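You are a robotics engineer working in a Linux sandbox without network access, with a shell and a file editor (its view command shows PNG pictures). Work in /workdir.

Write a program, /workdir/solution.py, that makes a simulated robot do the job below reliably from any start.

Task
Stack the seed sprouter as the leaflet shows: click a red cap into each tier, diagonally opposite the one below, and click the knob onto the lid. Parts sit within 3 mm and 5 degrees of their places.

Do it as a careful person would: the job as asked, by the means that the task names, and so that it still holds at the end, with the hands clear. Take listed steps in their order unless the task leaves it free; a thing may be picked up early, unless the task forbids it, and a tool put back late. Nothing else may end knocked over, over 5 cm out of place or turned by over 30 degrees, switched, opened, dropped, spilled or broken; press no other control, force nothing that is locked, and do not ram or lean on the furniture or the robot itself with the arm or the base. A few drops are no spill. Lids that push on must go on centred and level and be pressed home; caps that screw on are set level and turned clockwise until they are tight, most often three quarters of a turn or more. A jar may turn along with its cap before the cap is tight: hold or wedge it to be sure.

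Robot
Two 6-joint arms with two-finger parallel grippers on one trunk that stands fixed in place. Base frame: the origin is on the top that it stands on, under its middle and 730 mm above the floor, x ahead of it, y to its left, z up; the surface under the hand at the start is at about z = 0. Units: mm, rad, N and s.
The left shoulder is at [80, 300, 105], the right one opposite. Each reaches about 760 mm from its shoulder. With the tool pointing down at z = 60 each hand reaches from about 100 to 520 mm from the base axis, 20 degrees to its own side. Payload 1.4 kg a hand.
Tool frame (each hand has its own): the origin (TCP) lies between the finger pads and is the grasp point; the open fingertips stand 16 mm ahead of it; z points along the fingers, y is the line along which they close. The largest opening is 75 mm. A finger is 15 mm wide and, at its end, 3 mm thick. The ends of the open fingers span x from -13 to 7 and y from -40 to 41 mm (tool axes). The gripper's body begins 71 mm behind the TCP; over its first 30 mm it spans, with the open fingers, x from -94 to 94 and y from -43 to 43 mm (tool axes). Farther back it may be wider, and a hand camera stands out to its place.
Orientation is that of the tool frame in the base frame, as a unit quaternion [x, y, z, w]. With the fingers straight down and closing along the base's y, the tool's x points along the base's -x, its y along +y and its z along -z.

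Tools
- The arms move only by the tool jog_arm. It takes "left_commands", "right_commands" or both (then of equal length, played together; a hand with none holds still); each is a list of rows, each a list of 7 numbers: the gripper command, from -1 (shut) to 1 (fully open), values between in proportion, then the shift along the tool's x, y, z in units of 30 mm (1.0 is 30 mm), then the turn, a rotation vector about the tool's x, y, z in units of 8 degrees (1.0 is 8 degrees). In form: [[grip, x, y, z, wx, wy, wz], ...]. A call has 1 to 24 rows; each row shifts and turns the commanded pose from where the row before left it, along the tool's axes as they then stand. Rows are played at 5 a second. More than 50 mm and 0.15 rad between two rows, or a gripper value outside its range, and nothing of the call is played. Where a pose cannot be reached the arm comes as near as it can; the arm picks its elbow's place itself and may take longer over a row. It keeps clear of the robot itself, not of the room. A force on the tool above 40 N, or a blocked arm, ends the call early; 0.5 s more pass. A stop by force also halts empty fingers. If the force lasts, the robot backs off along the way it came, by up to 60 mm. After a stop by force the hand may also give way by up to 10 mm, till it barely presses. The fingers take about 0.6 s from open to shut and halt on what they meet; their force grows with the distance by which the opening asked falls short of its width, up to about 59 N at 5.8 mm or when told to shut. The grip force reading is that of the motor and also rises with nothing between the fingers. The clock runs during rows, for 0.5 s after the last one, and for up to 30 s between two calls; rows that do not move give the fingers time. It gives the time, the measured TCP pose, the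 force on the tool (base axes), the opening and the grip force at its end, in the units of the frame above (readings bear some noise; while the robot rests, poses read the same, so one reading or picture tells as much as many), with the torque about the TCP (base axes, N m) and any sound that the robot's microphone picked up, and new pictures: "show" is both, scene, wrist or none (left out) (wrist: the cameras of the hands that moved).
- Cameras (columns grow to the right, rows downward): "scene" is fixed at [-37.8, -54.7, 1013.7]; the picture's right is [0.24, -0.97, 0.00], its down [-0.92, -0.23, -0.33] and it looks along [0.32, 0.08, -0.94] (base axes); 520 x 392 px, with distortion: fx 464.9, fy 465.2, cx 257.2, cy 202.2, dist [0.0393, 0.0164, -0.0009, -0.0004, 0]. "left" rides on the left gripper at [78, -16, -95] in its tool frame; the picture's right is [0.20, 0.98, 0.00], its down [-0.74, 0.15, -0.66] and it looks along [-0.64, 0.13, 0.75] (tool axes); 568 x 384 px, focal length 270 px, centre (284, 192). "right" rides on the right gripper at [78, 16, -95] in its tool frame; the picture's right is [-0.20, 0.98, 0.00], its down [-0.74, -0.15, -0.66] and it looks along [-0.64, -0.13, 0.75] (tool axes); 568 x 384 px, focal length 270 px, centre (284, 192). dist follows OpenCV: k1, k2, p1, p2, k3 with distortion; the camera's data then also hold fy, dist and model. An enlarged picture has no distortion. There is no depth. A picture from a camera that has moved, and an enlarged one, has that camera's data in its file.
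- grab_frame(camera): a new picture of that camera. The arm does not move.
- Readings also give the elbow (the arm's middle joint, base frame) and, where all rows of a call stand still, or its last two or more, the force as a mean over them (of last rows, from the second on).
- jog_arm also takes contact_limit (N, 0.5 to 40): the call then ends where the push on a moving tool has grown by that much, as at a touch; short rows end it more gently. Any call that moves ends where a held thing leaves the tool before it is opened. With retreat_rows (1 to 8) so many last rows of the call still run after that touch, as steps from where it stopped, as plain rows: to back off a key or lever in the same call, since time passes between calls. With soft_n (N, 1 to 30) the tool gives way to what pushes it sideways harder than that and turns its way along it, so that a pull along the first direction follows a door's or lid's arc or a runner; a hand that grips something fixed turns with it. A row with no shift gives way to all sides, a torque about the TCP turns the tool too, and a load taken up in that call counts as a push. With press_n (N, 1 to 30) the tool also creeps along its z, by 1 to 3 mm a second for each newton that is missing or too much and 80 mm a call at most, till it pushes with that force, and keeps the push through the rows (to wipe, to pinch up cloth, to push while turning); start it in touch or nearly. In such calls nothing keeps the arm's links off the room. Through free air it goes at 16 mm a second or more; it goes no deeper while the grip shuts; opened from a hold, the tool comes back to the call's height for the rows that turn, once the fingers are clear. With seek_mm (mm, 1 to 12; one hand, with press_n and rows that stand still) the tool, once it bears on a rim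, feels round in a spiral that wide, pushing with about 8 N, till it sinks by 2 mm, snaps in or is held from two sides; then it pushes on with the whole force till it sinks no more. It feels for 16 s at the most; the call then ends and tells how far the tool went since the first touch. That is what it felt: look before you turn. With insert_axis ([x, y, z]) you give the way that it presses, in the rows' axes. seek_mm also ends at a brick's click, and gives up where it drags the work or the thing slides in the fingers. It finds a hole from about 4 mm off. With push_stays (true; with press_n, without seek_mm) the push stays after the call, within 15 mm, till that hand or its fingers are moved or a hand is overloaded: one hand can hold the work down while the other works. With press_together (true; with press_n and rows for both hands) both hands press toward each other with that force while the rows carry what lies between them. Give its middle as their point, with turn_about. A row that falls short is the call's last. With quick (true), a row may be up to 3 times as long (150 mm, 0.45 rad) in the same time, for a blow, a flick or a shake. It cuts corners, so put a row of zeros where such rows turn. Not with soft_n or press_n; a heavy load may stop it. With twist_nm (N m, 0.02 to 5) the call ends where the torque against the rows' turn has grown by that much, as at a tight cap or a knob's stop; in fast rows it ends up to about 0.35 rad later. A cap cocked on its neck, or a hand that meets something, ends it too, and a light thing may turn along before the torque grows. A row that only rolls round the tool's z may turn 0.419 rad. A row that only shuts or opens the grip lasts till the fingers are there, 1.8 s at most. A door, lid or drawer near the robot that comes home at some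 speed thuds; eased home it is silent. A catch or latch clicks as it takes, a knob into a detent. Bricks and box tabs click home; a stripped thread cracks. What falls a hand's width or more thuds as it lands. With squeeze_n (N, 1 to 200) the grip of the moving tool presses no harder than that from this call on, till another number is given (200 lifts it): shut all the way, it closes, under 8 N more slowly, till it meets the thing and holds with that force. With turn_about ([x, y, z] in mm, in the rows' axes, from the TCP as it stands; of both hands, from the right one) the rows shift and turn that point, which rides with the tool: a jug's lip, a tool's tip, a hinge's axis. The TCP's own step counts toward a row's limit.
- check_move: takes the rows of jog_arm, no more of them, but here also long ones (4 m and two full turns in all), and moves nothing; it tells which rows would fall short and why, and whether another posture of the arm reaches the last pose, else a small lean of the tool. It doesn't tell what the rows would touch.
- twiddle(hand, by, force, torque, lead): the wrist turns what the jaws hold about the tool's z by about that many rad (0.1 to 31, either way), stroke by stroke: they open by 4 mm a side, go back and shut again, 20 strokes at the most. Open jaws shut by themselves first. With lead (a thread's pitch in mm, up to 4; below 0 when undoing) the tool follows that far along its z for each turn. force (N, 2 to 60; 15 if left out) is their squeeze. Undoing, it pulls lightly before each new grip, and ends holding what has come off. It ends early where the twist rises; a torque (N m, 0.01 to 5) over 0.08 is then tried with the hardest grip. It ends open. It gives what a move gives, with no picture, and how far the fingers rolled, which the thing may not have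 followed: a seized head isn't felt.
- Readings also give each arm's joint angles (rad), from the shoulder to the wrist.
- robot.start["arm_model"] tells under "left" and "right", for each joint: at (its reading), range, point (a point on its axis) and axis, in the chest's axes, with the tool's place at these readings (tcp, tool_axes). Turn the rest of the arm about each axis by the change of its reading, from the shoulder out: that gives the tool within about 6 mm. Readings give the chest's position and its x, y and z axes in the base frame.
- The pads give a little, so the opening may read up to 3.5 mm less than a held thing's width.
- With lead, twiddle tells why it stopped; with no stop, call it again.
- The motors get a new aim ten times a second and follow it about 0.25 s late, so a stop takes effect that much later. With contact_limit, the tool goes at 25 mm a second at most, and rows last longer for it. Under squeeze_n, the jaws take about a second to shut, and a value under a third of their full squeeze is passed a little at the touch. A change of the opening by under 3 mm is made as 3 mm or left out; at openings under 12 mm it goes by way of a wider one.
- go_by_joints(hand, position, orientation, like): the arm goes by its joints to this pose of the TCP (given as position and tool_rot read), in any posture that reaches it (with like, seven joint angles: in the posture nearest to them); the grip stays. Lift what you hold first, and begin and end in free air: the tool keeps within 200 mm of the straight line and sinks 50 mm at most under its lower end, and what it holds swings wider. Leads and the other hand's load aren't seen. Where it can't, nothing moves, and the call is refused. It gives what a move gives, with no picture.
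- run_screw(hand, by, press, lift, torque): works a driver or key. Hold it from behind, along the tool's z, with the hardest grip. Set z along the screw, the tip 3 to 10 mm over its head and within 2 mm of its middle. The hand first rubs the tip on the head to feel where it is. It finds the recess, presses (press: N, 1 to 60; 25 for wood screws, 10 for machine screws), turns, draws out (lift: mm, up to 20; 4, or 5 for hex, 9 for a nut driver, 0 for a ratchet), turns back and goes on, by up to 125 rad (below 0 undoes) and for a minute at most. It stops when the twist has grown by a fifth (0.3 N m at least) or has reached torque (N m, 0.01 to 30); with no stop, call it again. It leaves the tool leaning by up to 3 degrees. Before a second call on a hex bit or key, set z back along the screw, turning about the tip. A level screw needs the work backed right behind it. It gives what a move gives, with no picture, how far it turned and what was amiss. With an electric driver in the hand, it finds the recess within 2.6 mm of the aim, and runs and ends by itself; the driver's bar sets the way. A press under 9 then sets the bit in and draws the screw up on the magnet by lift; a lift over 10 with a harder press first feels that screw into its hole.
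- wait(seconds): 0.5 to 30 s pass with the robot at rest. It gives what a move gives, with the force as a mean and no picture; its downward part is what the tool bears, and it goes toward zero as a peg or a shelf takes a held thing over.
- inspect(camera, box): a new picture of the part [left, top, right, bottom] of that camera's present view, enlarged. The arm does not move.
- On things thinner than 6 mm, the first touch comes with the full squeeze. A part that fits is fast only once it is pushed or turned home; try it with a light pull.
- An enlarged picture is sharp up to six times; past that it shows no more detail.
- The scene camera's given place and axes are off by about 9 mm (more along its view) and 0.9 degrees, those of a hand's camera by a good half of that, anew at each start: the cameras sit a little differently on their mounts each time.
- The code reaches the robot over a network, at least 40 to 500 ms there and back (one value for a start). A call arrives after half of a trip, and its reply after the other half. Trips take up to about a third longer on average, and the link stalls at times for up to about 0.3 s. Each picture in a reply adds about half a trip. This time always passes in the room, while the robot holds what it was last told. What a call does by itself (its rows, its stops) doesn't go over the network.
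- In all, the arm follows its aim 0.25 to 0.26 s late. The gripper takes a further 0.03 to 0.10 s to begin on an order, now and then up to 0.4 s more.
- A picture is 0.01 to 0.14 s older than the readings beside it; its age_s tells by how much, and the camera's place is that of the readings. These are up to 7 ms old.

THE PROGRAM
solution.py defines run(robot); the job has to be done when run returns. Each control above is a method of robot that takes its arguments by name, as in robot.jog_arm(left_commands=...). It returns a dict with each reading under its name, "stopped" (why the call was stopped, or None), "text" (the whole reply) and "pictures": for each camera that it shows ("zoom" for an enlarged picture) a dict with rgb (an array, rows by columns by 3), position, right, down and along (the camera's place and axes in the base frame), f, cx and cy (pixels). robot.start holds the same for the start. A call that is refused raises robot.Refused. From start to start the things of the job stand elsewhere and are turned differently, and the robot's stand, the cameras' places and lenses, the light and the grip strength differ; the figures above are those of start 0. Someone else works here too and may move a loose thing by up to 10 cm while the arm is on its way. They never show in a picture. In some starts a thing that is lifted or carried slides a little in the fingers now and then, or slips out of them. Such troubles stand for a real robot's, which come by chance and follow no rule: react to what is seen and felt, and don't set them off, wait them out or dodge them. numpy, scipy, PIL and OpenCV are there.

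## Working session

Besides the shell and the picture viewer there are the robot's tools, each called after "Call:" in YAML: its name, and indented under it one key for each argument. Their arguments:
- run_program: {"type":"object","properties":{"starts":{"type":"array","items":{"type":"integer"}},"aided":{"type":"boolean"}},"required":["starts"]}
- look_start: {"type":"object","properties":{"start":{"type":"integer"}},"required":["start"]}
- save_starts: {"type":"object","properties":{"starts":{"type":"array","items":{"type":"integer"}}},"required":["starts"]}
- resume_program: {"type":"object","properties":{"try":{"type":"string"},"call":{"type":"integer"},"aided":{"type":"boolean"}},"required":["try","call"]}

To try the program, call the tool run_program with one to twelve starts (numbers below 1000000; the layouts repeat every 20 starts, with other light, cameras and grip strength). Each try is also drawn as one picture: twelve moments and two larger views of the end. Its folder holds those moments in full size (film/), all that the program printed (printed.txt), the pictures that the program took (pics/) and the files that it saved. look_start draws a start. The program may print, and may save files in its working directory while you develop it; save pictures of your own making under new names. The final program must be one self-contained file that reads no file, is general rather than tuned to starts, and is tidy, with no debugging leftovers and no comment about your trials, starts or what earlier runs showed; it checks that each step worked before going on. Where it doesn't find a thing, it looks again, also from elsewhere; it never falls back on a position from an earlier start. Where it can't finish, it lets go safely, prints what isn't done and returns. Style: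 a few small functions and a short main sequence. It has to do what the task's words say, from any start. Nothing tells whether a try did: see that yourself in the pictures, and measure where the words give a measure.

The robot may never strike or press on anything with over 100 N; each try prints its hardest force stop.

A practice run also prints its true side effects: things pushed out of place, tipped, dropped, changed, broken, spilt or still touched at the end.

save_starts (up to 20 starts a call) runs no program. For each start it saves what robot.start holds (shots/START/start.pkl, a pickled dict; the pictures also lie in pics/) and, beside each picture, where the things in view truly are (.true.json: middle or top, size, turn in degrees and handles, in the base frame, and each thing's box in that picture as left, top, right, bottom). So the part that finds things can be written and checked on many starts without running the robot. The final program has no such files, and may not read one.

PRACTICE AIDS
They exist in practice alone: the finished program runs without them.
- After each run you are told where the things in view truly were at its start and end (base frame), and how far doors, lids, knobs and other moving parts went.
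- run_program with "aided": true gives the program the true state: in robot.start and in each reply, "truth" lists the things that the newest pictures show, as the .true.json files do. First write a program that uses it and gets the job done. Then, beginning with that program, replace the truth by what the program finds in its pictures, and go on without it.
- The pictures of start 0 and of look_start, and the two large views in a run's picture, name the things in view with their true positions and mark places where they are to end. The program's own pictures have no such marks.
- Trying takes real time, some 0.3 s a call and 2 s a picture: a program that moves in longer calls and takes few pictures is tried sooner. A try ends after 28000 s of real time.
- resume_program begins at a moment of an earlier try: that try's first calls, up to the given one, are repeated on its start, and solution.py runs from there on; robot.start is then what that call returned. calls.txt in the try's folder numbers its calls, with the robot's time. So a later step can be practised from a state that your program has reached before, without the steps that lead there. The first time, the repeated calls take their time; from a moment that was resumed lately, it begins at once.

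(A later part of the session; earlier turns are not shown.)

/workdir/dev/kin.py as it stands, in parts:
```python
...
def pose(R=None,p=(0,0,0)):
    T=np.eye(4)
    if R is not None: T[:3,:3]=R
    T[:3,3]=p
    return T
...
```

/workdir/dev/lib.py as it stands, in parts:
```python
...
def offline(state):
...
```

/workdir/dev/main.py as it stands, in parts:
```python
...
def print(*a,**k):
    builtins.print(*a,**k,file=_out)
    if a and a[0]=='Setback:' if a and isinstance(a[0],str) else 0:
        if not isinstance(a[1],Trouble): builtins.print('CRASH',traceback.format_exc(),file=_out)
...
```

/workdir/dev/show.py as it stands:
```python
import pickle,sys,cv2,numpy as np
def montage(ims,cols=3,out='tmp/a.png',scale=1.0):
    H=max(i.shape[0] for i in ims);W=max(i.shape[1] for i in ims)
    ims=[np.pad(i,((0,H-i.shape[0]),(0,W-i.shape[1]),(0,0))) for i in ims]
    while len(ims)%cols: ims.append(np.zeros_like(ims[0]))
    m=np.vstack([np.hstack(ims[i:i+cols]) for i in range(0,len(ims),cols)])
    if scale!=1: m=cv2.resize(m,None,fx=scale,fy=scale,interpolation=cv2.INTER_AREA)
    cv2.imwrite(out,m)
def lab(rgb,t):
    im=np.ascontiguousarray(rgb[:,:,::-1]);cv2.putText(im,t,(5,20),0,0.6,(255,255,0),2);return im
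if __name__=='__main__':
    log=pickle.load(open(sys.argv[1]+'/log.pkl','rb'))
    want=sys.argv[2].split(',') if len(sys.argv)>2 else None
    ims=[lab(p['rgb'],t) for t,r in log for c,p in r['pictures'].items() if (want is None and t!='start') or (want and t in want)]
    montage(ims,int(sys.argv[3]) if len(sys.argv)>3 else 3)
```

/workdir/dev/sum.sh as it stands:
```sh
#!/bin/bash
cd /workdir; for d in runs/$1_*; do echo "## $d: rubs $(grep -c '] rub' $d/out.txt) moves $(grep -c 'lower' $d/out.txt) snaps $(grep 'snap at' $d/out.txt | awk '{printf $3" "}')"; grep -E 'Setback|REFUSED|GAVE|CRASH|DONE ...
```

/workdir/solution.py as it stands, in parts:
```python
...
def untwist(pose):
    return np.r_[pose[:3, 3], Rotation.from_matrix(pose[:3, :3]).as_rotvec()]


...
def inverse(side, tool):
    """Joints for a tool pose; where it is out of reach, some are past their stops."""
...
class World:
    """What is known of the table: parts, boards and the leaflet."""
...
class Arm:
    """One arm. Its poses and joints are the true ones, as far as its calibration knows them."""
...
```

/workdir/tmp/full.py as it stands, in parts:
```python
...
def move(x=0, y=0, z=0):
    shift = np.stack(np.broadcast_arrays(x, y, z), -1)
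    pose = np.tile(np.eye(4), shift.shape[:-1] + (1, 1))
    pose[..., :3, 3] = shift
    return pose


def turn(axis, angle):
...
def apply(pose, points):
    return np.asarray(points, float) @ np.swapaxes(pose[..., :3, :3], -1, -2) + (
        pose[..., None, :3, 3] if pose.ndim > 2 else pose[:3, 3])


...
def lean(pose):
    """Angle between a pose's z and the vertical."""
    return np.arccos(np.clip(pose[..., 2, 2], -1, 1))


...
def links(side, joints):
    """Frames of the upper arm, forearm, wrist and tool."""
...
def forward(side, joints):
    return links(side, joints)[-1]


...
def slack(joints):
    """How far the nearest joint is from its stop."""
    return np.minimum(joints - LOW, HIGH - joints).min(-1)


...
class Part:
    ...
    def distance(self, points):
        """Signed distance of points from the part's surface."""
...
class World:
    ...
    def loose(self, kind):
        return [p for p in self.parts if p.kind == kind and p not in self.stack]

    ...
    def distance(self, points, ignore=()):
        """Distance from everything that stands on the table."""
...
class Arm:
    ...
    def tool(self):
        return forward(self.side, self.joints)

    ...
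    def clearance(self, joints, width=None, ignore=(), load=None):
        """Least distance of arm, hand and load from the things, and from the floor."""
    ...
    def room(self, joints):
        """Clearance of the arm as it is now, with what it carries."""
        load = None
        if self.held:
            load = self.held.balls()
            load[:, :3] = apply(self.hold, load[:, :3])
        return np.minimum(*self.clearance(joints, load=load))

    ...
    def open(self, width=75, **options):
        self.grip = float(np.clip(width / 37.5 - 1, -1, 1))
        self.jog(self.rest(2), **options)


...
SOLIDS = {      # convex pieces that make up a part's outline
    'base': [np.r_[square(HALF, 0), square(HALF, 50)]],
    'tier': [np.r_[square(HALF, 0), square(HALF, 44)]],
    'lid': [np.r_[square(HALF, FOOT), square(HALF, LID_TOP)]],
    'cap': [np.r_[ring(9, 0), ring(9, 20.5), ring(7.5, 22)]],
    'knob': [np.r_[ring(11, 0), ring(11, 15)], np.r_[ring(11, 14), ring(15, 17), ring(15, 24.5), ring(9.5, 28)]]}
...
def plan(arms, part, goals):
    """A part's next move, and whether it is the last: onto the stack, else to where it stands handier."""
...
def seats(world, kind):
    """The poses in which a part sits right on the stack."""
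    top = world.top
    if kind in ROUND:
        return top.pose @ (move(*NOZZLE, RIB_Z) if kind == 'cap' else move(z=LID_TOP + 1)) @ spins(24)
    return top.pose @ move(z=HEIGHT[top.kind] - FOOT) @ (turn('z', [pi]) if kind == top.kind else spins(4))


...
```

```bash
cd /workdir; cat > tmp/t59.py <<'E'
exec(open('/workdir/dev/lib.py').read())
import time
for s in ('s2','s4'):
  world,arms=offline('runs/030_start59/%s.pkl'%s)
  for cap in world.loose('cap'):
    t0=time.time();m,last=plan(arms,cap,seats(world,'cap'))
    print(s,cap.middle,'%.2f'%m.score,m.arm and (m.arm.name,m.rough,m.width,round(np.degrees(lean(m.target)))),'%.1fs'%(time.time()-t0))
# sweep: caps anywhere in the top tier of a stack
rng=np.random.default_rng(2)
for run in ('030_start52/s5','030_start58/s1','030_start49/s3'):
  world,arms=offline('runs/%s.pkl'%run);cap=world.loose('cap')[0];tier=world.top;res=[]
  for lean_ in (180,90,90,0):
    for k in range(5):
      x,y=rng.uniform(-49,49,2);T=turn('z',rng.uniform(0,6.3))@turn('y',radians(lean_));T[2,3]=5-apply(T,SOLIDS['cap'][0])[:,2].min()
      cap.pose=tier.pose@move(x,y)@T;cap.pose[:2,3]+=(apply(tier.pose,[x,y,0])-cap.middle)[:2]
      if tier.distance(apply(cap.pose,SOLIDS['cap'][0])+[0,0,3]).min()<0: continue
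      m,last=plan(arms,cap,seats(world,'cap'));res.append('%d(%.0f,%.0f):%s'%(lean_,x,y,'NONE' if m.arm is None else '%.1f/%d%s'%(m.score,round(np.degrees(lean(m.target))),'r'*m.rough)))
  print(run,*res)
E
python3 tmp/t59.py
```

```text
s2 [198.05 221.23  24.42] 0.23 ('left', False, 42, 180) 7.7s
s2 [343.68 341.83  18.15] 0.32 ('left', False, 42, 5) 1.6s
s4 [ 224.49 -133.13   94.13] 0.28 ('right', False, 42, 180) 7.2s
030_start52/s5 180(-23,-20):-0.4/108 180(-40,10):-0.4/100 180(-31,-44):-0.4/100 180(15,6):-0.4/100 180(-7,17):-1.0/100 90(-11,-31):-0.3/19 90(1,38):-0.2/90 90(-18,42):-0.0/90r 90(19,-38):-0.3/90r 90(-29,38):-0.7/90r 90(34,14):-0.5/19 90(2,9):0.3/90 90(-6,38):-1.2/5 90(32,-0):-0.6/19 0(-16,2):0.9/0 0(-39,-45):0.4/0 0(-4,39):0.4/0 0(-11,46):0.6/0 0(26,-9):0.9/0
030_start58/s1 180(-32,-31):-0.3/90 180(-38,-47):-0.9/90 180(-39,-5):-0.8/100 180(12,0):-0.4/108 180(25,7):-0.4/100 90(1,46):0.1/90r 90(19,5):0.5/90 90(-20,42):0.3/90 90(32,-38):-0.4/90r 90(-44,-11):0.1/90r 90(-28,-6):0.1/90 90(11,-21):0.2/90 0(45,-43):0.5/0 0(6,27):1.0/0 0(-31,-4):1.0/0 0(40,36):0.2/0 0(-44,47):0.4/0
030_start49/s3 180(-41,-24):-0.4/100 180(-11,-5):-0.4/108 180(32,5):-0.4/100 180(-9,46):-0.4/100 180(46,-45):-1.0/100 90(6,21):0.3/90 90(5,-21):0.4/90 90(-29,-24):-0.0/90 90(31,-37):-0.7/90r 90(44,-25):0.1/100r 90(-14,19):-0.5/19 90(-3,9):-0.3/12 90(19,38):-0.0/90 90(-34,-11):0.5/90 0(45,21):0.5/0 0(46,-23):0.5/0 0(-8,-20):0.8/0 0(44,-34):0.3/0 0(17,-1):0.8/0
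```

Call:
run_program:
  starts: [80,81,82,83,84,85,86,87,88,89]
  aided: true

```text
start 80: the program ran to its end; ended at 1466 s after 849 calls; force stops 0; side effects: none; picture: runs/033_start80/film.png
truly, at the start (base frame, mm): sprouter base middle [265.0, -140.0, 25.0], turned 95.0 degrees; sprouting tier middle [252.0, 168.0, 32.0], turned -93.0 degrees; sprouting tier middle [419.0, 230.0, 32.0], turned -108.0 degrees; sprouting tier middle [269.0, -365.0, 32.0], turned -89.0 degrees; sprouter lid middle [417.0, -275.0, 19.0], turned 93.0 degrees; siphon cap middle [193.0, 283.0, 19.0], turned -31.0 degrees; siphon cap middle [308.0, 329.0, 19.0], turned 138.0 degrees; siphon cap middle [153.0, -434.0, 9.0], turned 52.0 degrees; sprouter knob middle [437.0, -391.0, 24.0], turned -68.0 degrees; sprouter tray board middle [331.0, 212.0, 5.0], turned -93.0 degrees; sprouter lid board middle [347.0, -412.0, 5.0], turned -89.0 degrees; leaflet middle [610.0, -100.0, 133.0], turned -90.0 degrees
truly, at the end (base frame, mm): sprouter base middle [262.0, -138.0, 25.0], turned 95.0 degrees; sprouting tier middle [261.0, -138.0, 102.0], turned -174.0 degrees; sprouting tier middle [261.0, -139.0, 139.0], turned 5.0 degrees; sprouting tier middle [261.0, -138.0, 65.0], turned 6.0 degrees; sprouter lid middle [261.0, -138.0, 166.0], turned 95.0 degrees; sprouter knob middle [261.0, -138.0, 179.0], turned -61.0 degrees; sprouter lid board middle [347.0, -412.0, 5.0], turned -89.0 degrees; sprouter tray board middle [331.0, 212.0, 5.0], turned -92.0 degrees
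DONE

start 81: the program ran to its end; ended at 614 s after 359 calls; force stops 0; side effects: sp cap is still touched; picture: runs/033_start81/film.png
truly, at the start (base frame, mm): sprouter base middle [304.0, -58.0, 25.0], turned 171.0 degrees; sprouting tier middle [246.0, 120.0, 32.0], turned 144.0 degrees; sprouting tier middle [493.0, 212.0, 32.0], turned -57.0 degrees; sprouting tier middle [267.0, -352.0, 32.0], turned -94.0 degrees; sprouter lid middle [421.0, -362.0, 22.0], turned -94.0 degrees; siphon cap middle [218.0, 313.0, 19.0], turned -12.0 degrees; siphon cap middle [418.0, 351.0, 9.0], turned 141.0 degrees; siphon cap middle [254.0, -515.0, 19.0], turned 121.0 degrees; sprouter knob middle [438.0, -469.0, 24.0], turned 128.0 degrees; sprouter tray board middle [345.0, 200.0, 5.0], turned -90.0 degrees; sprouter lid board middle [341.0, -405.0, 5.0], turned -94.0 degrees; leaflet middle [610.0, -100.0, 133.0], turned -90.0 degrees
truly, at the end (base frame, mm): sprouter base middle [304.0, -58.0, 25.0], turned 171.0 degrees; sprouting tier middle [246.0, 120.0, 32.0], turned 144.0 degrees; sprouting tier middle [493.0, 212.0, 32.0], turned -57.0 degrees; sprouting tier middle [303.0, -59.0, 65.0], turned 171.0 degrees; sprouter lid middle [421.0, -362.0, 22.0], turned -94.0 degrees; siphon cap middle [133.0, 49.0, 32.0], turned 96.0 degrees; siphon cap middle [418.0, 351.0, 9.0], turned 141.0 degrees; siphon cap middle [254.0, -515.0, 19.0], turned 121.0 degrees; sprouter knob middle [438.0, -469.0, 24.0], turned 128.0 degrees; sprouter tray board middle [345.0, 200.0, 5.0], turned -90.0 degrees; sprouter lid board middle [341.0, -405.0, 5.0], turned -94.0 degrees
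GAVE UP 2 cap

start 82: the program ran to its end; ended at 1501 s after 802 calls; force stops 0; side effects: none; picture: runs/033_start82/film.png
truly, at the start (base frame, mm): sprouter base middle [245.0, -25.0, 25.0], turned 151.0 degrees; sprouting tier middle [268.0, 252.0, 32.0], turned -90.0 degrees; sprouting tier middle [422.0, 252.0, 32.0], turned -90.0 degrees; sprouting tier middle [270.0, -266.0, 32.0], turned -90.0 degrees; sprouter lid middle [485.0, -312.0, 22.0], turned -103.0 degrees; siphon cap middle [172.0, 329.0, 9.0], turned 55.0 degrees; siphon cap middle [428.0, 379.0, 19.0], turned -54.0 degrees; siphon cap middle [179.0, -381.0, 9.0], turned 111.0 degrees; sprouter knob middle [327.0, -433.0, 24.0], turned 63.0 degrees; sprouter tray board middle [345.0, 300.0, 5.0], turned -90.0 degrees; sprouter lid board middle [347.0, -314.0, 5.0], turned -90.0 degrees; leaflet middle [610.0, 0.0, 133.0], turned -90.0 degrees
truly, at the end (base frame, mm): sprouter base middle [245.0, -24.0, 25.0], turned 151.0 degrees; sprouting tier middle [245.0, -22.0, 102.0], turned -118.0 degrees; sprouting tier middle [246.0, -22.0, 139.0], turned 62.0 degrees; sprouting tier middle [245.0, -23.0, 65.0], turned 62.0 degrees; sprouter lid middle [245.0, -23.0, 166.0], turned -29.0 degrees; siphon cap middle [257.0, -60.0, 95.0], turned -79.0 degrees; siphon cap middle [234.0, 15.0, 58.0], turned 172.0 degrees; siphon cap middle [234.0, 16.0, 132.0], turned 1.0 degrees; sprouter knob middle [245.0, -23.0, 179.0], turned -115.0 degrees; sprouter lid board middle [347.0, -314.0, 5.0], turned -90.0 degrees; sprouter tray board middle [345.0, 300.0, 5.0], turned -90.0 degrees
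DONE

start 83: the program ran to its end; ended at 1319 s after 818 calls; force stops 0; side effects: none; picture: runs/033_start83/film.png
truly, at the start (base frame, mm): sprouter base middle [324.0, -239.0, 25.0], turned -55.0 degrees; sprouting tier middle [259.0, 36.0, 32.0], turned -80.0 degrees; sprouting tier middle [467.0, 149.0, 32.0], turned -12.0 degrees; sprouting tier middle [256.0, -460.0, 32.0], turned 74.0 degrees; sprouter lid middle [442.0, -550.0, 22.0], turned 19.0 degrees; siphon cap middle [160.0, 196.0, 9.0], turned 30.0 degrees; siphon cap middle [362.0, -34.0, 9.0], turned 178.0 degrees; siphon cap middle [178.0, -562.0, 9.0], turned -32.0 degrees; sprouter knob middle [320.0, -570.0, 24.0], turned -90.0 degrees; sprouter tray board middle [345.0, 100.0, 5.0], turned -90.0 degrees; sprouter lid board middle [345.0, -500.0, 5.0], turned -90.0 degrees
truly, at the end (base frame, mm): sprouter base middle [319.0, -242.0, 25.0], turned -55.0 degrees; sprouting tier middle [319.0, -241.0, 65.0], turned 35.0 degrees; sprouting tier middle [318.0, -241.0, 139.0], turned 35.0 degrees; sprouting tier middle [319.0, -241.0, 102.0], turned -145.0 degrees; sprouter lid middle [319.0, -241.0, 166.0], turned 35.0 degrees; sprouter knob middle [319.0, -241.0, 179.0], turned 51.0 degrees; sprouter lid board middle [345.0, -500.0, 5.0], turned -90.0 degrees
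DONE

start 84: the program ran to its end; ended at 1248 s after 716 calls; force stops 0; side effects: none; picture: runs/033_start84/film.png
truly, at the start (base frame, mm): sprouter base middle [281.0, -151.0, 25.0], turned -52.0 degrees; sprouting tier middle [215.0, 96.0, 32.0], turned -90.0 degrees; sprouting tier middle [397.0, 181.0, 32.0], turned -22.0 degrees; sprouting tier middle [101.0, -539.0, 28.0], turned 95.0 degrees; sprouter lid middle [303.0, -456.0, 22.0], turned 96.0 degrees; siphon cap middle [144.0, 200.0, 19.0], turned -136.0 degrees; siphon cap middle [281.0, 184.0, 19.0], turned -70.0 degrees; siphon cap middle [214.0, -531.0, 19.0], turned 158.0 degrees; sprouter knob middle [258.0, -570.0, 14.0], turned -167.0 degrees; leaflet middle [560.0, -150.0, 133.0], turned -90.0 degrees; sprouter tray board middle [292.0, 145.0, 5.0], turned -90.0 degrees; sprouter lid board middle [283.0, -432.0, 5.0], turned -82.0 degrees
truly, at the end (base frame, mm): sprouter base middle [278.0, -155.0, 25.0], turned -52.0 degrees; sprouting tier middle [278.0, -155.0, 65.0], turned 37.0 degrees; sprouting tier middle [278.0, -155.0, 139.0], turned 38.0 degrees; sprouting tier middle [278.0, -155.0, 102.0], turned -143.0 degrees; sprouter lid middle [278.0, -155.0, 166.0], turned 128.0 degrees; siphon cap middle [283.0, -116.0, 132.0], turned -116.0 degrees; siphon cap middle [273.0, -194.0, 95.0], turned 72.0 degrees; siphon cap middle [283.0, -116.0, 58.0], turned 146.0 degrees; sprouter knob middle [278.0, -155.0, 179.0], turned 8.0 degrees; sprouter lid board middle [283.0, -432.0, 5.0], turned -82.0 degrees
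DONE

start 85: the program ran to its end; ended at 1107 s after 738 calls; force stops 0; side effects: none; picture: runs/033_start85/film.png
truly, at the start (base frame, mm): sprouter base middle [276.0, -36.0, 25.0], turned 15.0 degrees; sprouting tier middle [268.0, 252.0, 32.0], turned -90.0 degrees; sprouting tier middle [446.0, 291.0, 32.0], turned 176.0 degrees; sprouting tier middle [268.0, -252.0, 32.0], turned -90.0 degrees; sprouter lid middle [472.0, -330.0, 22.0], turned 32.0 degrees; siphon cap middle [379.0, 402.0, 19.0], turned -71.0 degrees; siphon cap middle [155.0, -349.0, 9.0], turned 78.0 degrees; sprouter knob middle [341.0, -392.0, 24.0], turned -124.0 degrees; sprouter tray board middle [345.0, 300.0, 5.0], turned -90.0 degrees; sprouter lid board middle [345.0, -300.0, 5.0], turned -90.0 degrees; leaflet middle [612.0, -14.0, 133.0], turned -90.0 degrees
truly, at the end (base frame, mm): sprouter base middle [272.0, -38.0, 25.0], turned 14.0 degrees; sprouting tier middle [273.0, -37.0, 139.0], turned 105.0 degrees; sprouting tier middle [273.0, -38.0, 65.0], turned 104.0 degrees; sprouting tier middle [273.0, -37.0, 102.0], turned -75.0 degrees; sprouter lid middle [273.0, -37.0, 166.0], turned 15.0 degrees; siphon cap middle [239.0, -17.0, 58.0], turned -156.0 degrees; sprouter knob middle [273.0, -37.0, 179.0], turned -12.0 degrees; sprouter lid board middle [345.0, -300.0, 5.0], turned -90.0 degrees; sprouter tray board middle [345.0, 300.0, 5.0], turned -90.0 degrees
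DONE

start 86: the program ran to its end; ended at 1285 s after 760 calls; force stops 0; side effects: none; picture: runs/033_start86/film.png
truly, at the start (base frame, mm): sprouter base middle [346.0, -162.0, 25.0], turned 108.0 degrees; sprouting tier middle [268.0, 152.0, 32.0], turned -90.0 degrees; sprouting tier middle [444.0, 210.0, 32.0], turned 88.0 degrees; sprouting tier middle [261.0, -402.0, 32.0], turned -93.0 degrees; sprouter lid middle [407.0, -325.0, 22.0], turned 94.0 degrees; siphon cap middle [174.0, 234.0, 9.0], turned -48.0 degrees; siphon cap middle [353.0, 235.0, 19.0], turned -177.0 degrees; siphon cap middle [280.0, -514.0, 19.0], turned 161.0 degrees; sprouter knob middle [410.0, -514.0, 24.0], turned 167.0 degrees; sprouter tray board middle [345.0, 200.0, 5.0], turned -90.0 degrees; sprouter lid board middle [345.0, -400.0, 5.0], turned -90.0 degrees; leaflet middle [610.0, -100.0, 133.0], turned -90.0 degrees
truly, at the end (base frame, mm): sprouter base middle [344.0, -161.0, 25.0], turned 109.0 degrees; sprouting tier middle [343.0, -161.0, 102.0], turned -161.0 degrees; sprouting tier middle [342.0, -162.0, 139.0], turned 19.0 degrees; sprouting tier middle [344.0, -161.0, 65.0], turned 19.0 degrees; sprouter lid middle [343.0, -161.0, 166.0], turned 109.0 degrees; siphon cap middle [325.0, -197.0, 95.0], turned 109.0 degrees; siphon cap middle [361.0, -125.0, 58.0], turned -131.0 degrees; sprouter knob middle [343.0, -161.0, 179.0], turned -60.0 degrees; sprouter lid board middle [345.0, -400.0, 5.0], turned -90.0 degrees; sprouter tray board middle [345.0, 200.0, 5.0], turned -90.0 degrees
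DONE

start 87: the program ran to its end; ended at 2290 s after 1132 calls; force stops 0; side effects: none; picture: runs/033_start87/film.png
truly, at the start (base frame, mm): sprouter base middle [249.0, -162.0, 25.0], turned -25.0 degrees; sprouting tier middle [202.0, 48.0, 32.0], turned -90.0 degrees; sprouting tier middle [351.0, 95.0, 32.0], turned 88.0 degrees; sprouting tier middle [94.0, -583.0, 29.0], turned 10.0 degrees; sprouter lid middle [410.0, -510.0, 22.0], turned 173.0 degrees; siphon cap middle [141.0, 171.0, 19.0], turned -13.0 degrees; siphon cap middle [321.0, -7.0, 19.0], turned 150.0 degrees; siphon cap middle [196.0, -515.0, 19.0], turned -173.0 degrees; sprouter knob middle [273.0, -589.0, 24.0], turned -144.0 degrees; leaflet middle [550.0, -202.0, 133.0], turned -91.0 degrees; sprouter lid board middle [273.0, -481.0, 5.0], turned -93.0 degrees; sprouter tray board middle [280.0, 96.0, 5.0], turned -90.0 degrees
truly, at the end (base frame, mm): sprouter base middle [246.0, -162.0, 25.0], turned -25.0 degrees; sprouting tier middle [246.0, -162.0, 65.0], turned 66.0 degrees; sprouting tier middle [246.0, -162.0, 139.0], turned 66.0 degrees; sprouting tier middle [245.0, -162.0, 102.0], turned -114.0 degrees; sprouter lid middle [246.0, -162.0, 166.0], turned -114.0 degrees; sprouter knob middle [246.0, -162.0, 179.0], turned -152.0 degrees; sprouter lid board middle [273.0, -481.0, 5.0], turned -93.0 degrees
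DONE

start 88: the program ran to its end; ended at 1121 s after 708 calls; force stops 0; side effects: none; picture: runs/033_start88/film.png
truly, at the start (base frame, mm): sprouter base middle [301.0, -32.0, 25.0], turned -40.0 degrees; sprouting tier middle [249.0, 261.0, 32.0], turned -76.0 degrees; sprouting tier middle [451.0, 362.0, 32.0], turned 161.0 degrees; sprouting tier middle [268.0, -252.0, 32.0], turned -90.0 degrees; sprouter lid middle [428.0, -268.0, 22.0], turned 83.0 degrees; siphon cap middle [222.0, 371.0, 19.0], turned -178.0 degrees; siphon cap middle [305.0, 411.0, 19.0], turned 173.0 degrees; siphon cap middle [179.0, -376.0, 9.0], turned 150.0 degrees; sprouter knob middle [345.0, -405.0, 24.0], turned 31.0 degrees; sprouter lid board middle [345.0, -300.0, 5.0], turned -90.0 degrees; sprouter tray board middle [325.0, 309.0, 5.0], turned -78.0 degrees; leaflet middle [610.0, 0.0, 133.0], turned -90.0 degrees
truly, at the end (base frame, mm): sprouter base middle [299.0, -33.0, 25.0], turned -40.0 degrees; sprouting tier middle [298.0, -33.0, 102.0], turned -130.0 degrees; sprouting tier middle [298.0, -33.0, 139.0], turned 50.0 degrees; sprouting tier middle [298.0, -33.0, 65.0], turned 50.0 degrees; sprouter lid middle [297.0, -34.0, 166.0], turned 140.0 degrees; siphon cap middle [294.0, 6.0, 58.0], turned 16.0 degrees; sprouter knob middle [297.0, -34.0, 179.0], turned -177.0 degrees; sprouter tray board middle [325.0, 309.0, 5.0], turned -78.0 degrees; sprouter lid board middle [345.0, -300.0, 5.0], turned -90.0 degrees
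DONE

start 89: the program ran to its end; ended at 1126 s after 762 calls; force stops 0; side effects: none; picture: runs/033_start89/film.png
truly, at the start (base frame, mm): sprouter base middle [288.0, -172.0, 25.0], turned -9.0 degrees; sprouting tier middle [255.0, 79.0, 32.0], turned 20.0 degrees; sprouting tier middle [418.0, 225.0, 32.0], turned 175.0 degrees; sprouting tier middle [276.0, -459.0, 32.0], turned -81.0 degrees; sprouter lid middle [422.0, -402.0, 22.0], turned -90.0 degrees; siphon cap middle [199.0, 224.0, 19.0], turned -20.0 degrees; siphon cap middle [308.0, 262.0, 19.0], turned 171.0 degrees; siphon cap middle [174.0, -501.0, 9.0], turned 12.0 degrees; sprouter knob middle [414.0, -535.0, 24.0], turned -57.0 degrees; sprouter tray board middle [342.0, 159.0, 5.0], turned -91.0 degrees; sprouter lid board middle [345.0, -450.0, 5.0], turned -90.0 degrees; leaflet middle [610.0, -150.0, 133.0], turned -90.0 degrees
truly, at the end (base frame, mm): sprouter base middle [283.0, -169.0, 25.0], turned -8.0 degrees; sprouting tier middle [282.0, -169.0, 102.0], turned -98.0 degrees; sprouting tier middle [283.0, -169.0, 139.0], turned 82.0 degrees; sprouting tier middle [283.0, -168.0, 65.0], turned 82.0 degrees; sprouter lid middle [282.0, -169.0, 166.0], turned -8.0 degrees; siphon cap middle [306.0, -200.0, 95.0], turned -14.0 degrees; siphon cap middle [259.0, -137.0, 132.0], turned 19.0 degrees; sprouter knob middle [282.0, -169.0, 179.0], turned 66.0 degrees; sprouter lid board middle [345.0, -450.0, 5.0], turned -90.0 degrees
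truly, parts that move: larder carton left bottom flap turns from 90 (shut) to 0 (open) degrees: 0 at the start, 0 to 0 on the way, 0 at the end; larder carton front bottom flap turns from 90 (shut) to 0 (open) degrees: 0 at the start, 0 to 0 on the way, 0 at the end; larder carton back bottom flap turns from 90 (shut) to 0 (open) degrees: 0 at the start, 0 to 0 on the way, 0 at the end
DONE
```

```bash
cd /workdir; dev/sum.sh 033 190 14
```

```text
## runs/033_start80: rubs 1 moves 15 snaps 23 20 20 17 
  [169 #61] examine cap False [296.5 322.1  18.4] lean 91 yaw 136 ([224.0, 290.0, 19.0], 13.0, 90, [10.0, 28.0])
  [216 #71] examine cap False [296.5 322.1  18.4] lean 91 yaw 136 ([224.0, 290.0, 19.0], 13.0, 90, [10.0, 28.0])
Setback: the right hand does not get to its place
Setback: the right hand does not get to its place
DONE calls 848 cpu 65
END b(0,0,25;0/0) t(-1,0,65;271/0) t(-1,0,102;91/0) t(-1,-1,139;270/0) l(-1,0,166;0/0) k(-1,0,179;204/0)
## runs/033_start81: rubs 0 moves 2 snaps 
  [call 262 go_by_joints REFUSED it found no way there; nothing moved ]
  [call 264 go_by_joints REFUSED it found no way there; nothing moved ]
  [call 266 go_by_joints REFUSED it found no way there; nothing moved ]
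  [call 268 go_by_joints REFUSED it found no way there; nothing moved ]
  [call 270 go_by_joints REFUSED it found no way there; nothing moved ]
  [call 272 go_by_joints REFUSED it found no way there; nothing moved ]
  [call 274 go_by_joints REFUSED it found no way there; nothing moved ]
  [call 276 go_by_joints REFUSED it found no way there; nothing moved ]
Setback: the left hand does not get to its place
  [call 278 go_by_joints REFUSED it found no way there; nothing moved ]
  [call 279 go_by_joints REFUSED it found no way there; nothing moved ]
  [call 280 go_by_joints REFUSED it found no way there; nothing moved ]
Setback: there is no place for the cap
  [call 281 go_by_joints REFUSED it found no way there; nothing moved ]
## runs/033_start82: rubs 1 moves 14 snaps 17 23 14 20 
DONE calls 801 cpu 48
END b(0,0,25;0/0) c(-11,39,58;21/0) t(0,1,65;271/0) c(12,-36,95;130/0) t(0,2,102;91/0) c(-11,40,132;210/0) t(1,2,139;271/0) l(0,1,166;180/0) k(0,1,179;94/0)
## runs/033_start83: rubs 1 moves 15 snaps 17 20 17 26 
  [call 222 go_by_joints REFUSED it found no way there; nothing moved ]
  [call 224 go_by_joints REFUSED it found no way there; nothing moved ]
  [call 226 go_by_joints REFUSED it found no way there; nothing moved ]
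  [call 228 go_by_joints REFUSED it found no way there; nothing moved ]
  [call 230 go_by_joints REFUSED it found no way there; nothing moved ]
  [call 232 go_by_joints REFUSED it found no way there; nothing moved ]
  [call 234 go_by_joints REFUSED it found no way there; nothing moved ]
Setback: the cap is not where it was
  [275 #73] examine cap False [232.6 110.7  22.1] lean 1 yaw 140 ([247.0, 37.0, 21.0], -175.0, 0, [10.0, 32.0])
Setback: the tier is not where it was
Setback: the tier is not where it was
DONE calls 817 cpu 40
END b(0,0,25;0/0) t(0,1,65;90/0) c(-7,-38,95;219/0) t(0,1,102;270/0) t(-1,1,139;90/0) l(0,1,166;90/0) k(0,1,179;106/0)
## runs/033_start84: rubs 2 moves 12 snaps 20 17 17 17 
DONE calls 715 cpu 43
END b(0,0,25;0/0) c(5,39,58;198/0) t(0,0,65;89/0) c(-5,-39,95;124/0) t(0,0,102;269/0) c(5,39,132;296/0) t(0,0,139;90/0) l(0,0,166;180/0) k(0,0,179;60/0)
## runs/033_start85: rubs 4 moves 12 snaps 17 26 23 20 
  [call 513 go_by_joints REFUSED it found no way there; nothing moved ]
  [call 515 go_by_joints REFUSED it found no way there; nothing moved ]
  [call 517 go_by_joints REFUSED it found no way there; nothing moved ]
  [call 519 go_by_joints REFUSED it found no way there; nothing moved ]
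  [call 521 go_by_joints REFUSED it found no way there; nothing moved ]
  [call 523 go_by_joints REFUSED it found no way there; nothing moved ]
DONE calls 737 cpu 42
END b(0,0,25;0/0) c(-33,21,58;190/0) t(1,0,65;90/0) t(1,1,102;271/0) t(1,1,139;91/0) l(1,1,166;1/0) k(1,1,179;334/0)
## runs/033_start86: rubs 0 moves 14 snaps 23 14 23 14 
Setback: the cap is not where it was
DONE calls 759 cpu 57
END b(0,0,25;0/0) c(17,36,58;120/0) t(0,0,65;270/0) c(-19,-36,95;0/0) t(-1,0,102;90/0) t(-2,-1,139;270/0) l(-1,0,166;0/0) k(-1,0,179;191/0)
## runs/033_start87: rubs 2 moves 11 snaps 23 20 20 20 
Setback: the tier is not where it was
  [310 #76] examine tier False [  95.2 -584.5   32.3] lean 7 yaw 10 ([40.0, -549.0, 22.0], 4.0, 0, [0.0, 44.0])
Setback: a tier is not to be found
  [367 #101] examine tier False [  95.2 -584.5   32.3] lean 7 yaw 10 ([40.0, -549.0, 22.0], 4.0, 0, [0.0, 44.0])
Setback: a tier is not to be found
  [424 #126] examine tier False [  95.2 -584.5   32.3] lean 7 yaw 10 ([40.0, -549.0, 22.0], 4.0, 0, [0.0, 44.0])
Setback: a tier is not to be found
  [480 #151] examine tier False [  95.2 -584.5   32.3] lean 7 yaw 10 ([40.0, -549.0, 22.0], 4.0, 0, [0.0, 44.0])
Setback: a tier is not to be found
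  [537 #176] examine tier False [  95.2 -584.5   32.3] lean 7 yaw 10 ([40.0, -549.0, 22.0], 4.0, 0, [0.0, 44.0])
Setback: a tier is not to be found
  [594 #201] examine tier False [  95.2 -584.5   32.3] lean 7 yaw 10 ([40.0, -549.0, 22.0], 4.0, 0, [0.0, 44.0])
Setback: a tier is not to be found
  [651 #226] examine tier False [  95.2 -584.5   32.3] lean 7 yaw 10 ([40.0, -549.0, 22.0], 4.0, 0, [0.0, 44.0])
## runs/033_start88: rubs 1 moves 12 snaps 20 14 17 26 
  [162 #59] examine cap False [ 185.4 -375.8    9.7] lean 91 yaw 149 ([141.0, -312.0, 9.0], 51.0, 90, [-4.0, 22.0])
  [217 #71] examine cap False [ 185.4 -375.8    9.7] lean 91 yaw 149 ([141.0, -312.0, 9.0], 51.0, 90, [-4.0, 22.0])
  [223 #74] examine cap False [ 161.1 -632.9   17. ] lean 0 yaw 0 ([141.0, -312.0, 9.0], 51.0, 90, [-4.0, 22.0])
  [227 #76] examine cap False [ 152.3 -610.1   17. ] lean 0 yaw 0 ([141.0, -312.0, 9.0], 51.0, 90, [-4.0, 22.0])
  [231 #78] examine cap False [ 405.3 -711.8   17. ] lean 0 yaw 0 ([141.0, -312.0, 9.0], 51.0, 90, [-4.0, 22.0])
DONE calls 707 cpu 39
END b(0,0,25;0/0) c(-5,39,58;56/0) t(-1,0,65;90/0) t(-1,0,102;270/0) t(-1,0,139;90/0) l(-2,-1,166;180/0) k(-2,-1,179;223/0)
## runs/033_start89: rubs 0 moves 13 snaps 20 17 17 23 
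  [call 184 jog_arm says: stopped in row 8 (right hand): the held thing left the tool; the commanded pose is now the measured one ]
Setback: the right arm stopped on its way: stopped in row 8 (right hand): the held thing left the tool; the commanded pose is now the measured one
  [191 #66] examine tier False [ 315.6 -390.2   27. ] lean 0 yaw -37 ([301.0, -403.0, 38.0], -46.0, 5, [9.0, 67.0])
  [call 570 jog_arm says: stopped in row 10 (right hand): the held thing left the tool; the commanded pose is now the measured one ]
Setback: the right arm stopped on its way: stopped in row 10 (right hand): the held thing left the tool; the commanded pose is now the measured one
DONE calls 761 cpu 45
END b(0,0,25;0/0) t(0,1,65;90/0) c(23,-31,95;354/0) t(-1,0,102;270/0) c(-24,32,132;27/0) t(0,0,139;90/0) l(-1,0,166;0/0) k(-1,0,179;74/0)
```

```bash
cd /workdir; sed -n '/===== cap 2/,$p' runs/033_start81/out.txt | cut -c1-190 | head -40; echo; grep -n "" runs/033_start81/calls.txt | sed -n '255,282p' | cut -c1-260
```

```text
===== cap 2
PLAN cap left 0.93 lean 90  w 42 from [221.4 321.5  19.4] to [305. 365.   9.] tilts -5 -6
PLAN cap left 0.14 lean 19  w 42 from [421.1 364.1   7.5] to [440.    5.    2.9] tilts 37 -33
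PLAN cap right 0.71 lean 5  w 42 from [ 274.4 -518.5   22.4] to [ 275.  -490.    10.8] tilts -37 43
  [211 #68] confirm cap share 1.00 [-1.2 -1.1  0.2 -0.6 -0.9  0.3] w 42.4
  [234] lower cap rest 0.5 [ 0.5 -0.4] ([305.0, 367.0, 9.0], -170.0, 89, [0.0, 18.0])
  [243 #70] examine cap True [305.8 378.2  10.6] lean 90 yaw 80 ([303.0, 368.0, 9.0], 169.0, 90, [-2.0, 20.0])
PLAN cap left 0.48 lean 12  w 42 from [305.8 378.2  10.6] to [140.   50.    1.9] tilts -30 48
PLAN cap left 0.14 lean 19  w 42 from [421.1 364.1   7.5] to [440.    5.    2.9] tilts 37 -33
PLAN cap right 0.71 lean 5  w 42 from [ 274.4 -518.5   22.4] to [ 275.  -490.    10.8] tilts -37 43
  [247 #71] confirm cap share 1.00 [-2.8 -1.6 -0.3  0.   0.6  0.2] w 41.6
  [call 262 go_by_joints REFUSED it found no way there; nothing moved ]
  [call 264 go_by_joints REFUSED it found no way there; nothing moved ]
  [call 266 go_by_joints REFUSED it found no way there; nothing moved ]
  [call 268 go_by_joints REFUSED it found no way there; nothing moved ]
  [call 270 go_by_joints REFUSED it found no way there; nothing moved ]
  [call 272 go_by_joints REFUSED it found no way there; nothing moved ]
  [call 274 go_by_joints REFUSED it found no way there; nothing moved ]
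  [call 276 go_by_joints REFUSED it found no way there; nothing moved ]
Setback: the left hand does not get to its place
  [call 278 go_by_joints REFUSED it found no way there; nothing moved ]
  [call 279 go_by_joints REFUSED it found no way there; nothing moved ]
  [call 280 go_by_joints REFUSED it found no way there; nothing moved ]
Setback: there is no place for the cap
  [call 281 go_by_joints REFUSED it found no way there; nothing moved ]
  [call 282 go_by_joints REFUSED it found no way there; nothing moved ]
  [call 283 go_by_joints REFUSED it found no way there; nothing moved ]
Setback: there is no place for the cap
  [call 284 go_by_joints REFUSED it found no way there; nothing moved ]
  [call 285 go_by_joints REFUSED it found no way there; nothing moved ]
  [call 286 go_by_joints REFUSED it found no way there; nothing moved ]
Setback: there is no place for the cap
  [call 287 go_by_joints REFUSED it found no way there; nothing moved ]
  [call 288 go_by_joints REFUSED it found no way there; nothing moved ]
  [call 289 go_by_joints REFUSED it found no way there; nothing moved ]
Setback: there is no place for the cap
  [call 290 go_by_joints REFUSED it found no way there; nothing moved ]
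  [call 291 go_by_joints REFUSED it found no way there; nothing moved ]
  [call 292 go_by_joints REFUSED it found no way there; nothing moved ]
Setback: there is no place for the cap

255:255 572.6 s go_by_joints
256:256 573.5 s go_by_joints
257:257 574.4 s go_by_joints
258:258 580.0 s jog_arm
259:259 585.5 s jog_arm
260:260 586.6 s jog_arm
261:261 587.6 s go_by_joints
262:262 588.7 s jog_arm
263:263 589.9 s jog_arm
264:264 591.2 s jog_arm
265:265 592.5 s jog_arm
266:266 593.8 s jog_arm
267:267 595.1 s jog_arm
268:268 596.4 s jog_arm
269:269 597.7 s jog_arm
270:270 613.8 s grab_frame
```

View /workdir/runs/033_start81/film.png

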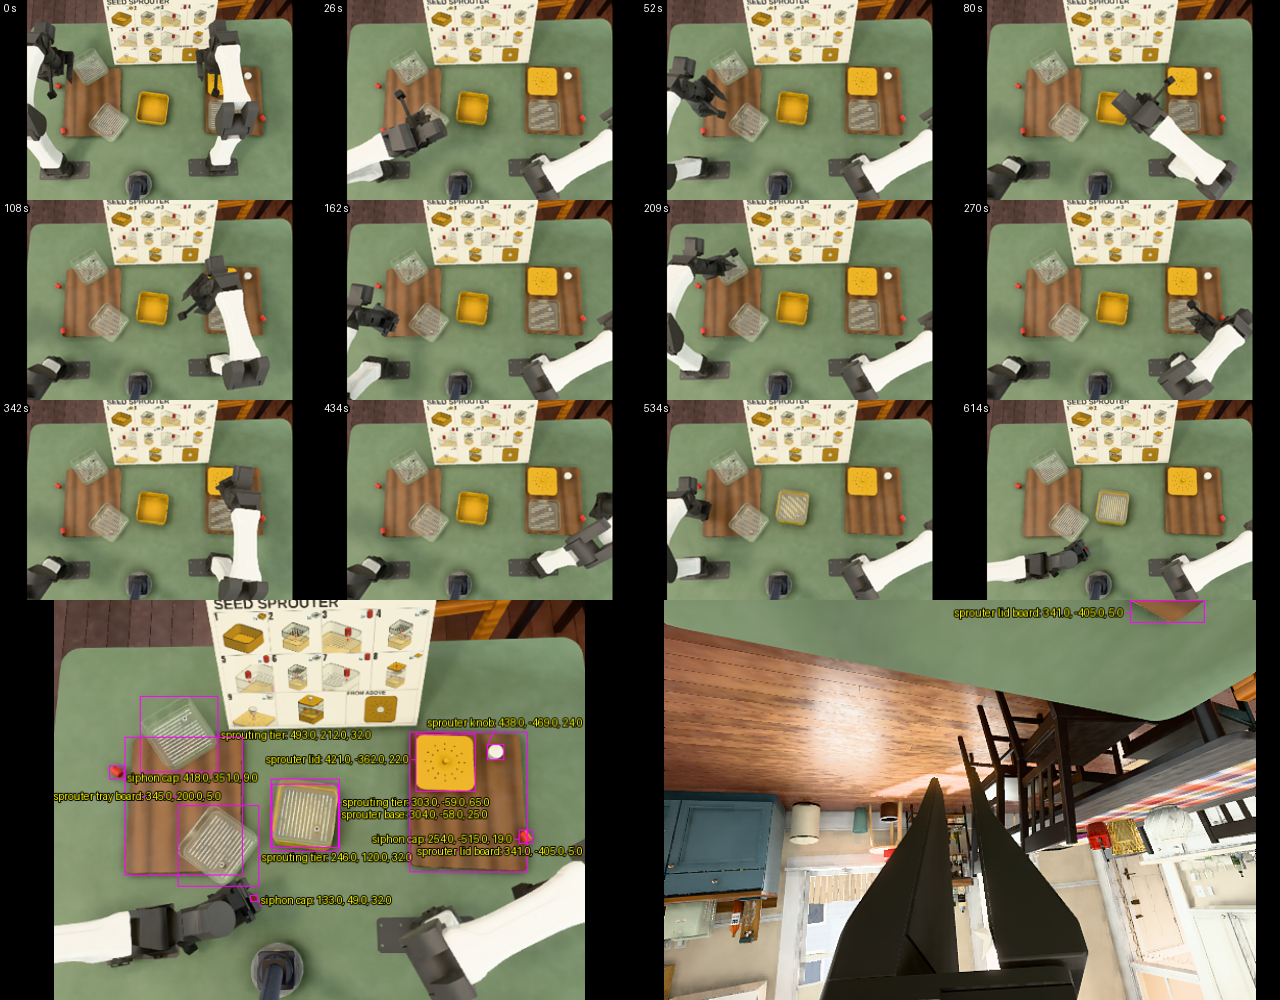

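```bash
cd /workdir; cat > tmp/t81.py <<'E'
exec(open('/workdir/dev/lib.py').read())
world,arms=offline('runs/033_start81/end.pkl');a=arms[0]
print('read',a.read,'aim',a.aim,'slack',slack(a.read),'offset',a.offset)
T=forward(1,a.read);print(T);print('cam',apply(T,[87,-18,-106]),'body',apply(T,[[-94,0,-76],[-44,0,-165]]))
print(a.clearance(a.joints),a.room(a.joints),a.width,a.hold)
print([ (l[:3,3]) for l in links(1,a.read)])
p=a.held;pose=a.tool@a.hold;print('lean',np.degrees(lean(pose)))
E
python3 tmp/t81.py; grep -n -B6 -A12 REFUSED runs/033_start83/out.txt | cut -c1-170 | grep -v REFUSED | head -24;  grep -n -B6 -A8 REFUSED runs/033_start85/out.txt | cut -c1-170 | grep -v REFUSED| head -24; grep -B8 -A3 'does not get' runs/033_start80/out.txt | cut -c1-170; ls tmp dev
```

```text
read [ 1.4  -0.59  2.74  0.2   1.78  0.24] aim [ 1.4  -0.56  2.77  0.17  1.79  0.25] slack 0.3118246003479723 offset [-0.01 -0.   -0.01 -0.    0.04 -0.01]
[[ -0.34   0.88   0.32 126.6 ]
 [  0.6    0.47  -0.65  57.2 ]
 [ -0.73  -0.03  -0.69  41.3 ]
 [  0.     0.     0.     1.  ]]
cam [ 46.56 169.52  51.67] body [[134.07  50.31 161.75]
 [ 88.07 137.95 186.75]]
(np.float64(29.81198257006516), np.float64(30.727885566421428)) 24.820821639861798 17.2 [[-0.5  -0.   -0.87 11.07]
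 [ 0.    1.   -0.    0.04]
 [ 0.87 -0.   -0.5  18.72]
 [ 0.    0.    0.    1.  ]]
[array([ 63.38, 280.29, 104.9 ]), array([ 38.63, 424.71, 324.51]), array([ 78.75, 190.59, 239.74]), array([126.6,  57.2,  41.3])]
lean 12.211724805949316
27-state s1.pkl at call 213
28-===== cap 2
29-PLAN cap left 0.59 lean 12  w 42 from [155.4 193.9  10.4] to [230.  110.   11.9] tilts 33 -40
30-PLAN cap right 0.52 lean 90 rough w 50.4 from [366.5 -27.8   8.4] to [365. -55.   9.] tilts 10 10
31-PLAN cap right 0.25 lean 5  w 28 from [ 188.1 -563.8    9.6] to [ 410.  -430.    10.8] tilts 47 -43
32-  [219 #68] confirm cap share 0.95 [ 2.9  1.3  1.8 -2.2  3.3 -0. ] w 42.0
40-  [251] lower cap rest 2.0 [ 2.  -0.8] ([235.0, 111.0, 23.0], 178.0, 12, [10.0, 35.0])
41-  [261 #70] examine cap True [232.6 110.7  22.1] lean 1 yaw -10 ([230.0, 112.0, 21.0], -174.0, 0, [10.0, 32.0])
42-PLAN cap right 1.00 last  w 42 from [232.6 110.7  22.1] to [ 335.4 -195.    46.2] tilts -1 0
43-PLAN cap right 0.52 lean 90 rough w 50.4 from [366.5 -27.8   8.4] to [365. -55.   9.] tilts 10 10
44-PLAN cap right 0.25 lean 5  w 28 from [ 188.1 -563.8    9.6] to [ 410.  -430.    10.8] tilts 47 -43
45-  [267 #71] confirm cap share 0.00 0.00 0.00 0.00 0.00 0.00 None w 41.6
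46-Setback: the cap is not where it was
47-  [275 #73] examine cap False [232.6 110.7  22.1] lean 1 yaw 140 ([247.0, 37.0, 21.0], -175.0, 0, [10.0, 32.0])
48-  [281 #76] examine cap True [251.1  35.4  20.7] lean 1 yaw -30 ([247.0, 37.0, 21.0], -175.0, 0, [10.0, 32.0])
49-PLAN cap right 1.00 last  w 42 from [251.1  35.4  20.7] to [ 335.4 -195.    46.2] tilts 1 0
50-PLAN cap right 0.52 lean 90 rough w 50.4 from [366.5 -27.8   8.4] to [365. -55.   9.] tilts 10 10
51-PLAN cap right 0.25 lean 5  w 28 from [ 188.1 -563.8    9.6] to [ 410.  -430.    10.8] tilts 47 -43
78-  [499] lower tier rest 1.5 [-0.3 -0.1] ([273.0, -36.0, 102.0], -76.0, 0, [80.0, 124.0])
79-  [505 #90] confirm tier share 0.99 [-0.1  0.1 -1.7  0.9 -0.3  0.1] w 14.8
80-state s5.pkl at call 505
81-===== cap 6
82-PLAN cap right 0.24 lean 19  w 42 from [ 147.6 -350.    10.4] to [ 260.  -460.     2.9] tilts -26 45
83-  [510 #91] confirm cap share 0.95 [-0.1 -1.9 -0.9  0.   0.9 -0.2] w 41.6
90-  [542] lower cap rest 0.1 [0.1 0.4] ([268.0, -455.0, 13.0], 180.0, 18, [0.0, 27.0])
91-  [551 #93] examine cap True [ 254.9 -463.    10.5] lean 1 yaw -45 ([260.0, -455.0, 11.0], 168.0, 0, [0.0, 22.0])
92-PLAN cap right 0.73 last  w 42 from [ 254.9 -463.    10.5] to [234.5 -15.3 123.5] tilts 15 16
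93-  [554 #94] confirm cap share 1.00 [ 0.5  1.7 -0.1 -0.3  0.6 -0.1] w 41.9
94-  [567 #95] check_hold cap share 1.00 [-0.4 -0.2  1.   0.3 -0.6  0. ] w 16.9
95-  [568 #96] confirm tier share 0.79 [-0.2 -2.8 -0.7  0.3 -0.5  0.1] w 16.9
96-  [580] lower cap rest 14.2 [ 0.  -0.6] ([235.0, -16.0, 147.0], -132.0, 2, [135.0, 158.0])
97-  [617] rub True [-3.6 -1.6 -8.7] ([238.0, -17.0, 138.0], -132.0, 1, [127.0, 150.0]) ([272.0, -37.0, 139.0], 105.0, 0, [117.0, 161.0])
PLAN cap left 0.55 lean 90 rough w 50.4 from [181.4 275.6  19.9] to [275. 155.  19.] tilts 0 0
PLAN cap left 0.50 lean 12  w 42 from [312.1 376.1   8. ] to [275.  125.   11.9] tilts -36 48
  [381 #88] confirm cap share 1.00 [ 0.3 -0.8 -0.3 -1.8 -0.1  0. ] w 42.1
  [404] lower cap rest -1.2 [ 1.5 -0.3] ([290.0, 134.0, 22.0], -15.0, 5, [10.0, 34.0])
  [413 #90] examine cap True [276.6 125.6  20.2] lean 1 yaw -21 ([289.0, 134.0, 21.0], -15.0, 0, [10.0, 32.0])
PLAN cap left 0.55 lean 90 rough w 50.4 from [181.4 275.6  19.9] to [305. 365.   9.] tilts 0 0
PLAN cap right 1.00 last  w 42 from [276.6 125.6  20.2] to [ 220.3 -172.3   83.7] tilts 1 0
  [419 #91] confirm cap share 0.98 [-2.4  5.6 -0.  -0.2 -0.2  0.3] w 41.6
Setback: the right hand does not get to its place
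PLAN cap left 0.55 lean 90 rough w 50.4 from [181.4 275.6  19.9] to [305. 365.   9.] tilts 0 0
PLAN cap right 0.85 last  w 42 from [274.1 131.2  20.2] to [ 220.3 -172.3   83.7] tilts 11 12
  [437 #92] confirm cap share 0.96 [ 3.9 -1.3  0.5 -0.3 -0.8  0. ] w 41.6
Setback: the right hand does not get to its place
PLAN cap left 0.55 lean 90 rough w 50.4 from [181.4 275.6  19.9] to [305. 365.   9.] tilts 0 0
PLAN cap left 0.95 lean 0  w 42 from [278.2 129.9  20.7] to [380.  35.   0.] tilts 1 0
  [455 #93] confirm cap share 1.00 [-3.  -5.8 -0.3  0.5 -0.5 -0.1] w 42.4
dev:
calfit.py
calfit2.py
calfit3.py
dbg.py
e1.py
e10.py
e11.py
e12.py
e13.py
e2.py
e3.py
e4.py
e5.py
e6.py
e7.py
e8.py
e9.py
ed.py
go.sh
h.py
kin.py
lib.py
main.py
mk.sh
ov.py
sh.py
show.py
sum.sh
t_k2.py
t_knob.py
t_out.py
t_plan.py
t_round.py
t_survey.py
t_tier.py
trk.py
v_fit.py
view0.py
vis.py

tmp:
a.png
ax.py
b.png
b1.png
b2.png
b3.png
bad_2.png
c.png
cal5.pkl
cap.png
cfg.py
e.py
f2.py
faces.pkl
faces.py
full.py
full_old.py
k.py
knob.png
m0.png
m1.png
m2.png
m3.png
map40.png
map41.png
map42.png
map43.png
map44.png
map47.png
map51.png
map54.png
map55.png
map56.png
mont.py
new.txt
obs_14.pkl
obs_2.pkl
obs_5.pkl
old.txt
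p1.txt
p2.txt
q.py
r.py
r2.py
src_bak1
src_bak2
src_bak3
src_bak4
t.py
t0.py
t59.py
t81.py
tp.pkl
```

```bash
cd /workdir; grep -n "check_move" -r dev/*.py | head -5; cat > dev/e14.py <<'E'
def run(robot):
    world=World();a=Arm(robot,'left',world)
    out=open('out.txt','w')
    def chk(goal,label):
        rows=[];tools=forward(1,np.linspace(a.read,goal,9))
        rows=[[1,*(untwist(d)/np.repeat([30,radians(8)],3)).tolist()] for d in inv(tools[:-1])@tools[1:]]
        try: r=robot.check_move(left_commands=rows);print(label,{k:v for k,v in r.items() if k!='pictures'},file=out)
        except robot.Refused as e: print(label,'REFUSED',e,file=out)
    g=np.array([1.4,-0.59,2.74,0.2,1.78,0.24]);chk(g,'stuck')
    chk(inverse(1,move(z=-20)@forward(1,g)),'lower')
    chk(inverse(1,move(z=35)@forward(1,g)),'higher')
    chk(inverse(1,move(30,0,-20)@forward(1,g)),'out')
    chk(inverse(1,move(0,-30,-20)@forward(1,g)),'right')
E
cat src/*.py dev/e14.py > solution.py
```

```text
dev/e7.py:13:            try: r=robot.check_move(**{a.name+'_commands':rows})
```

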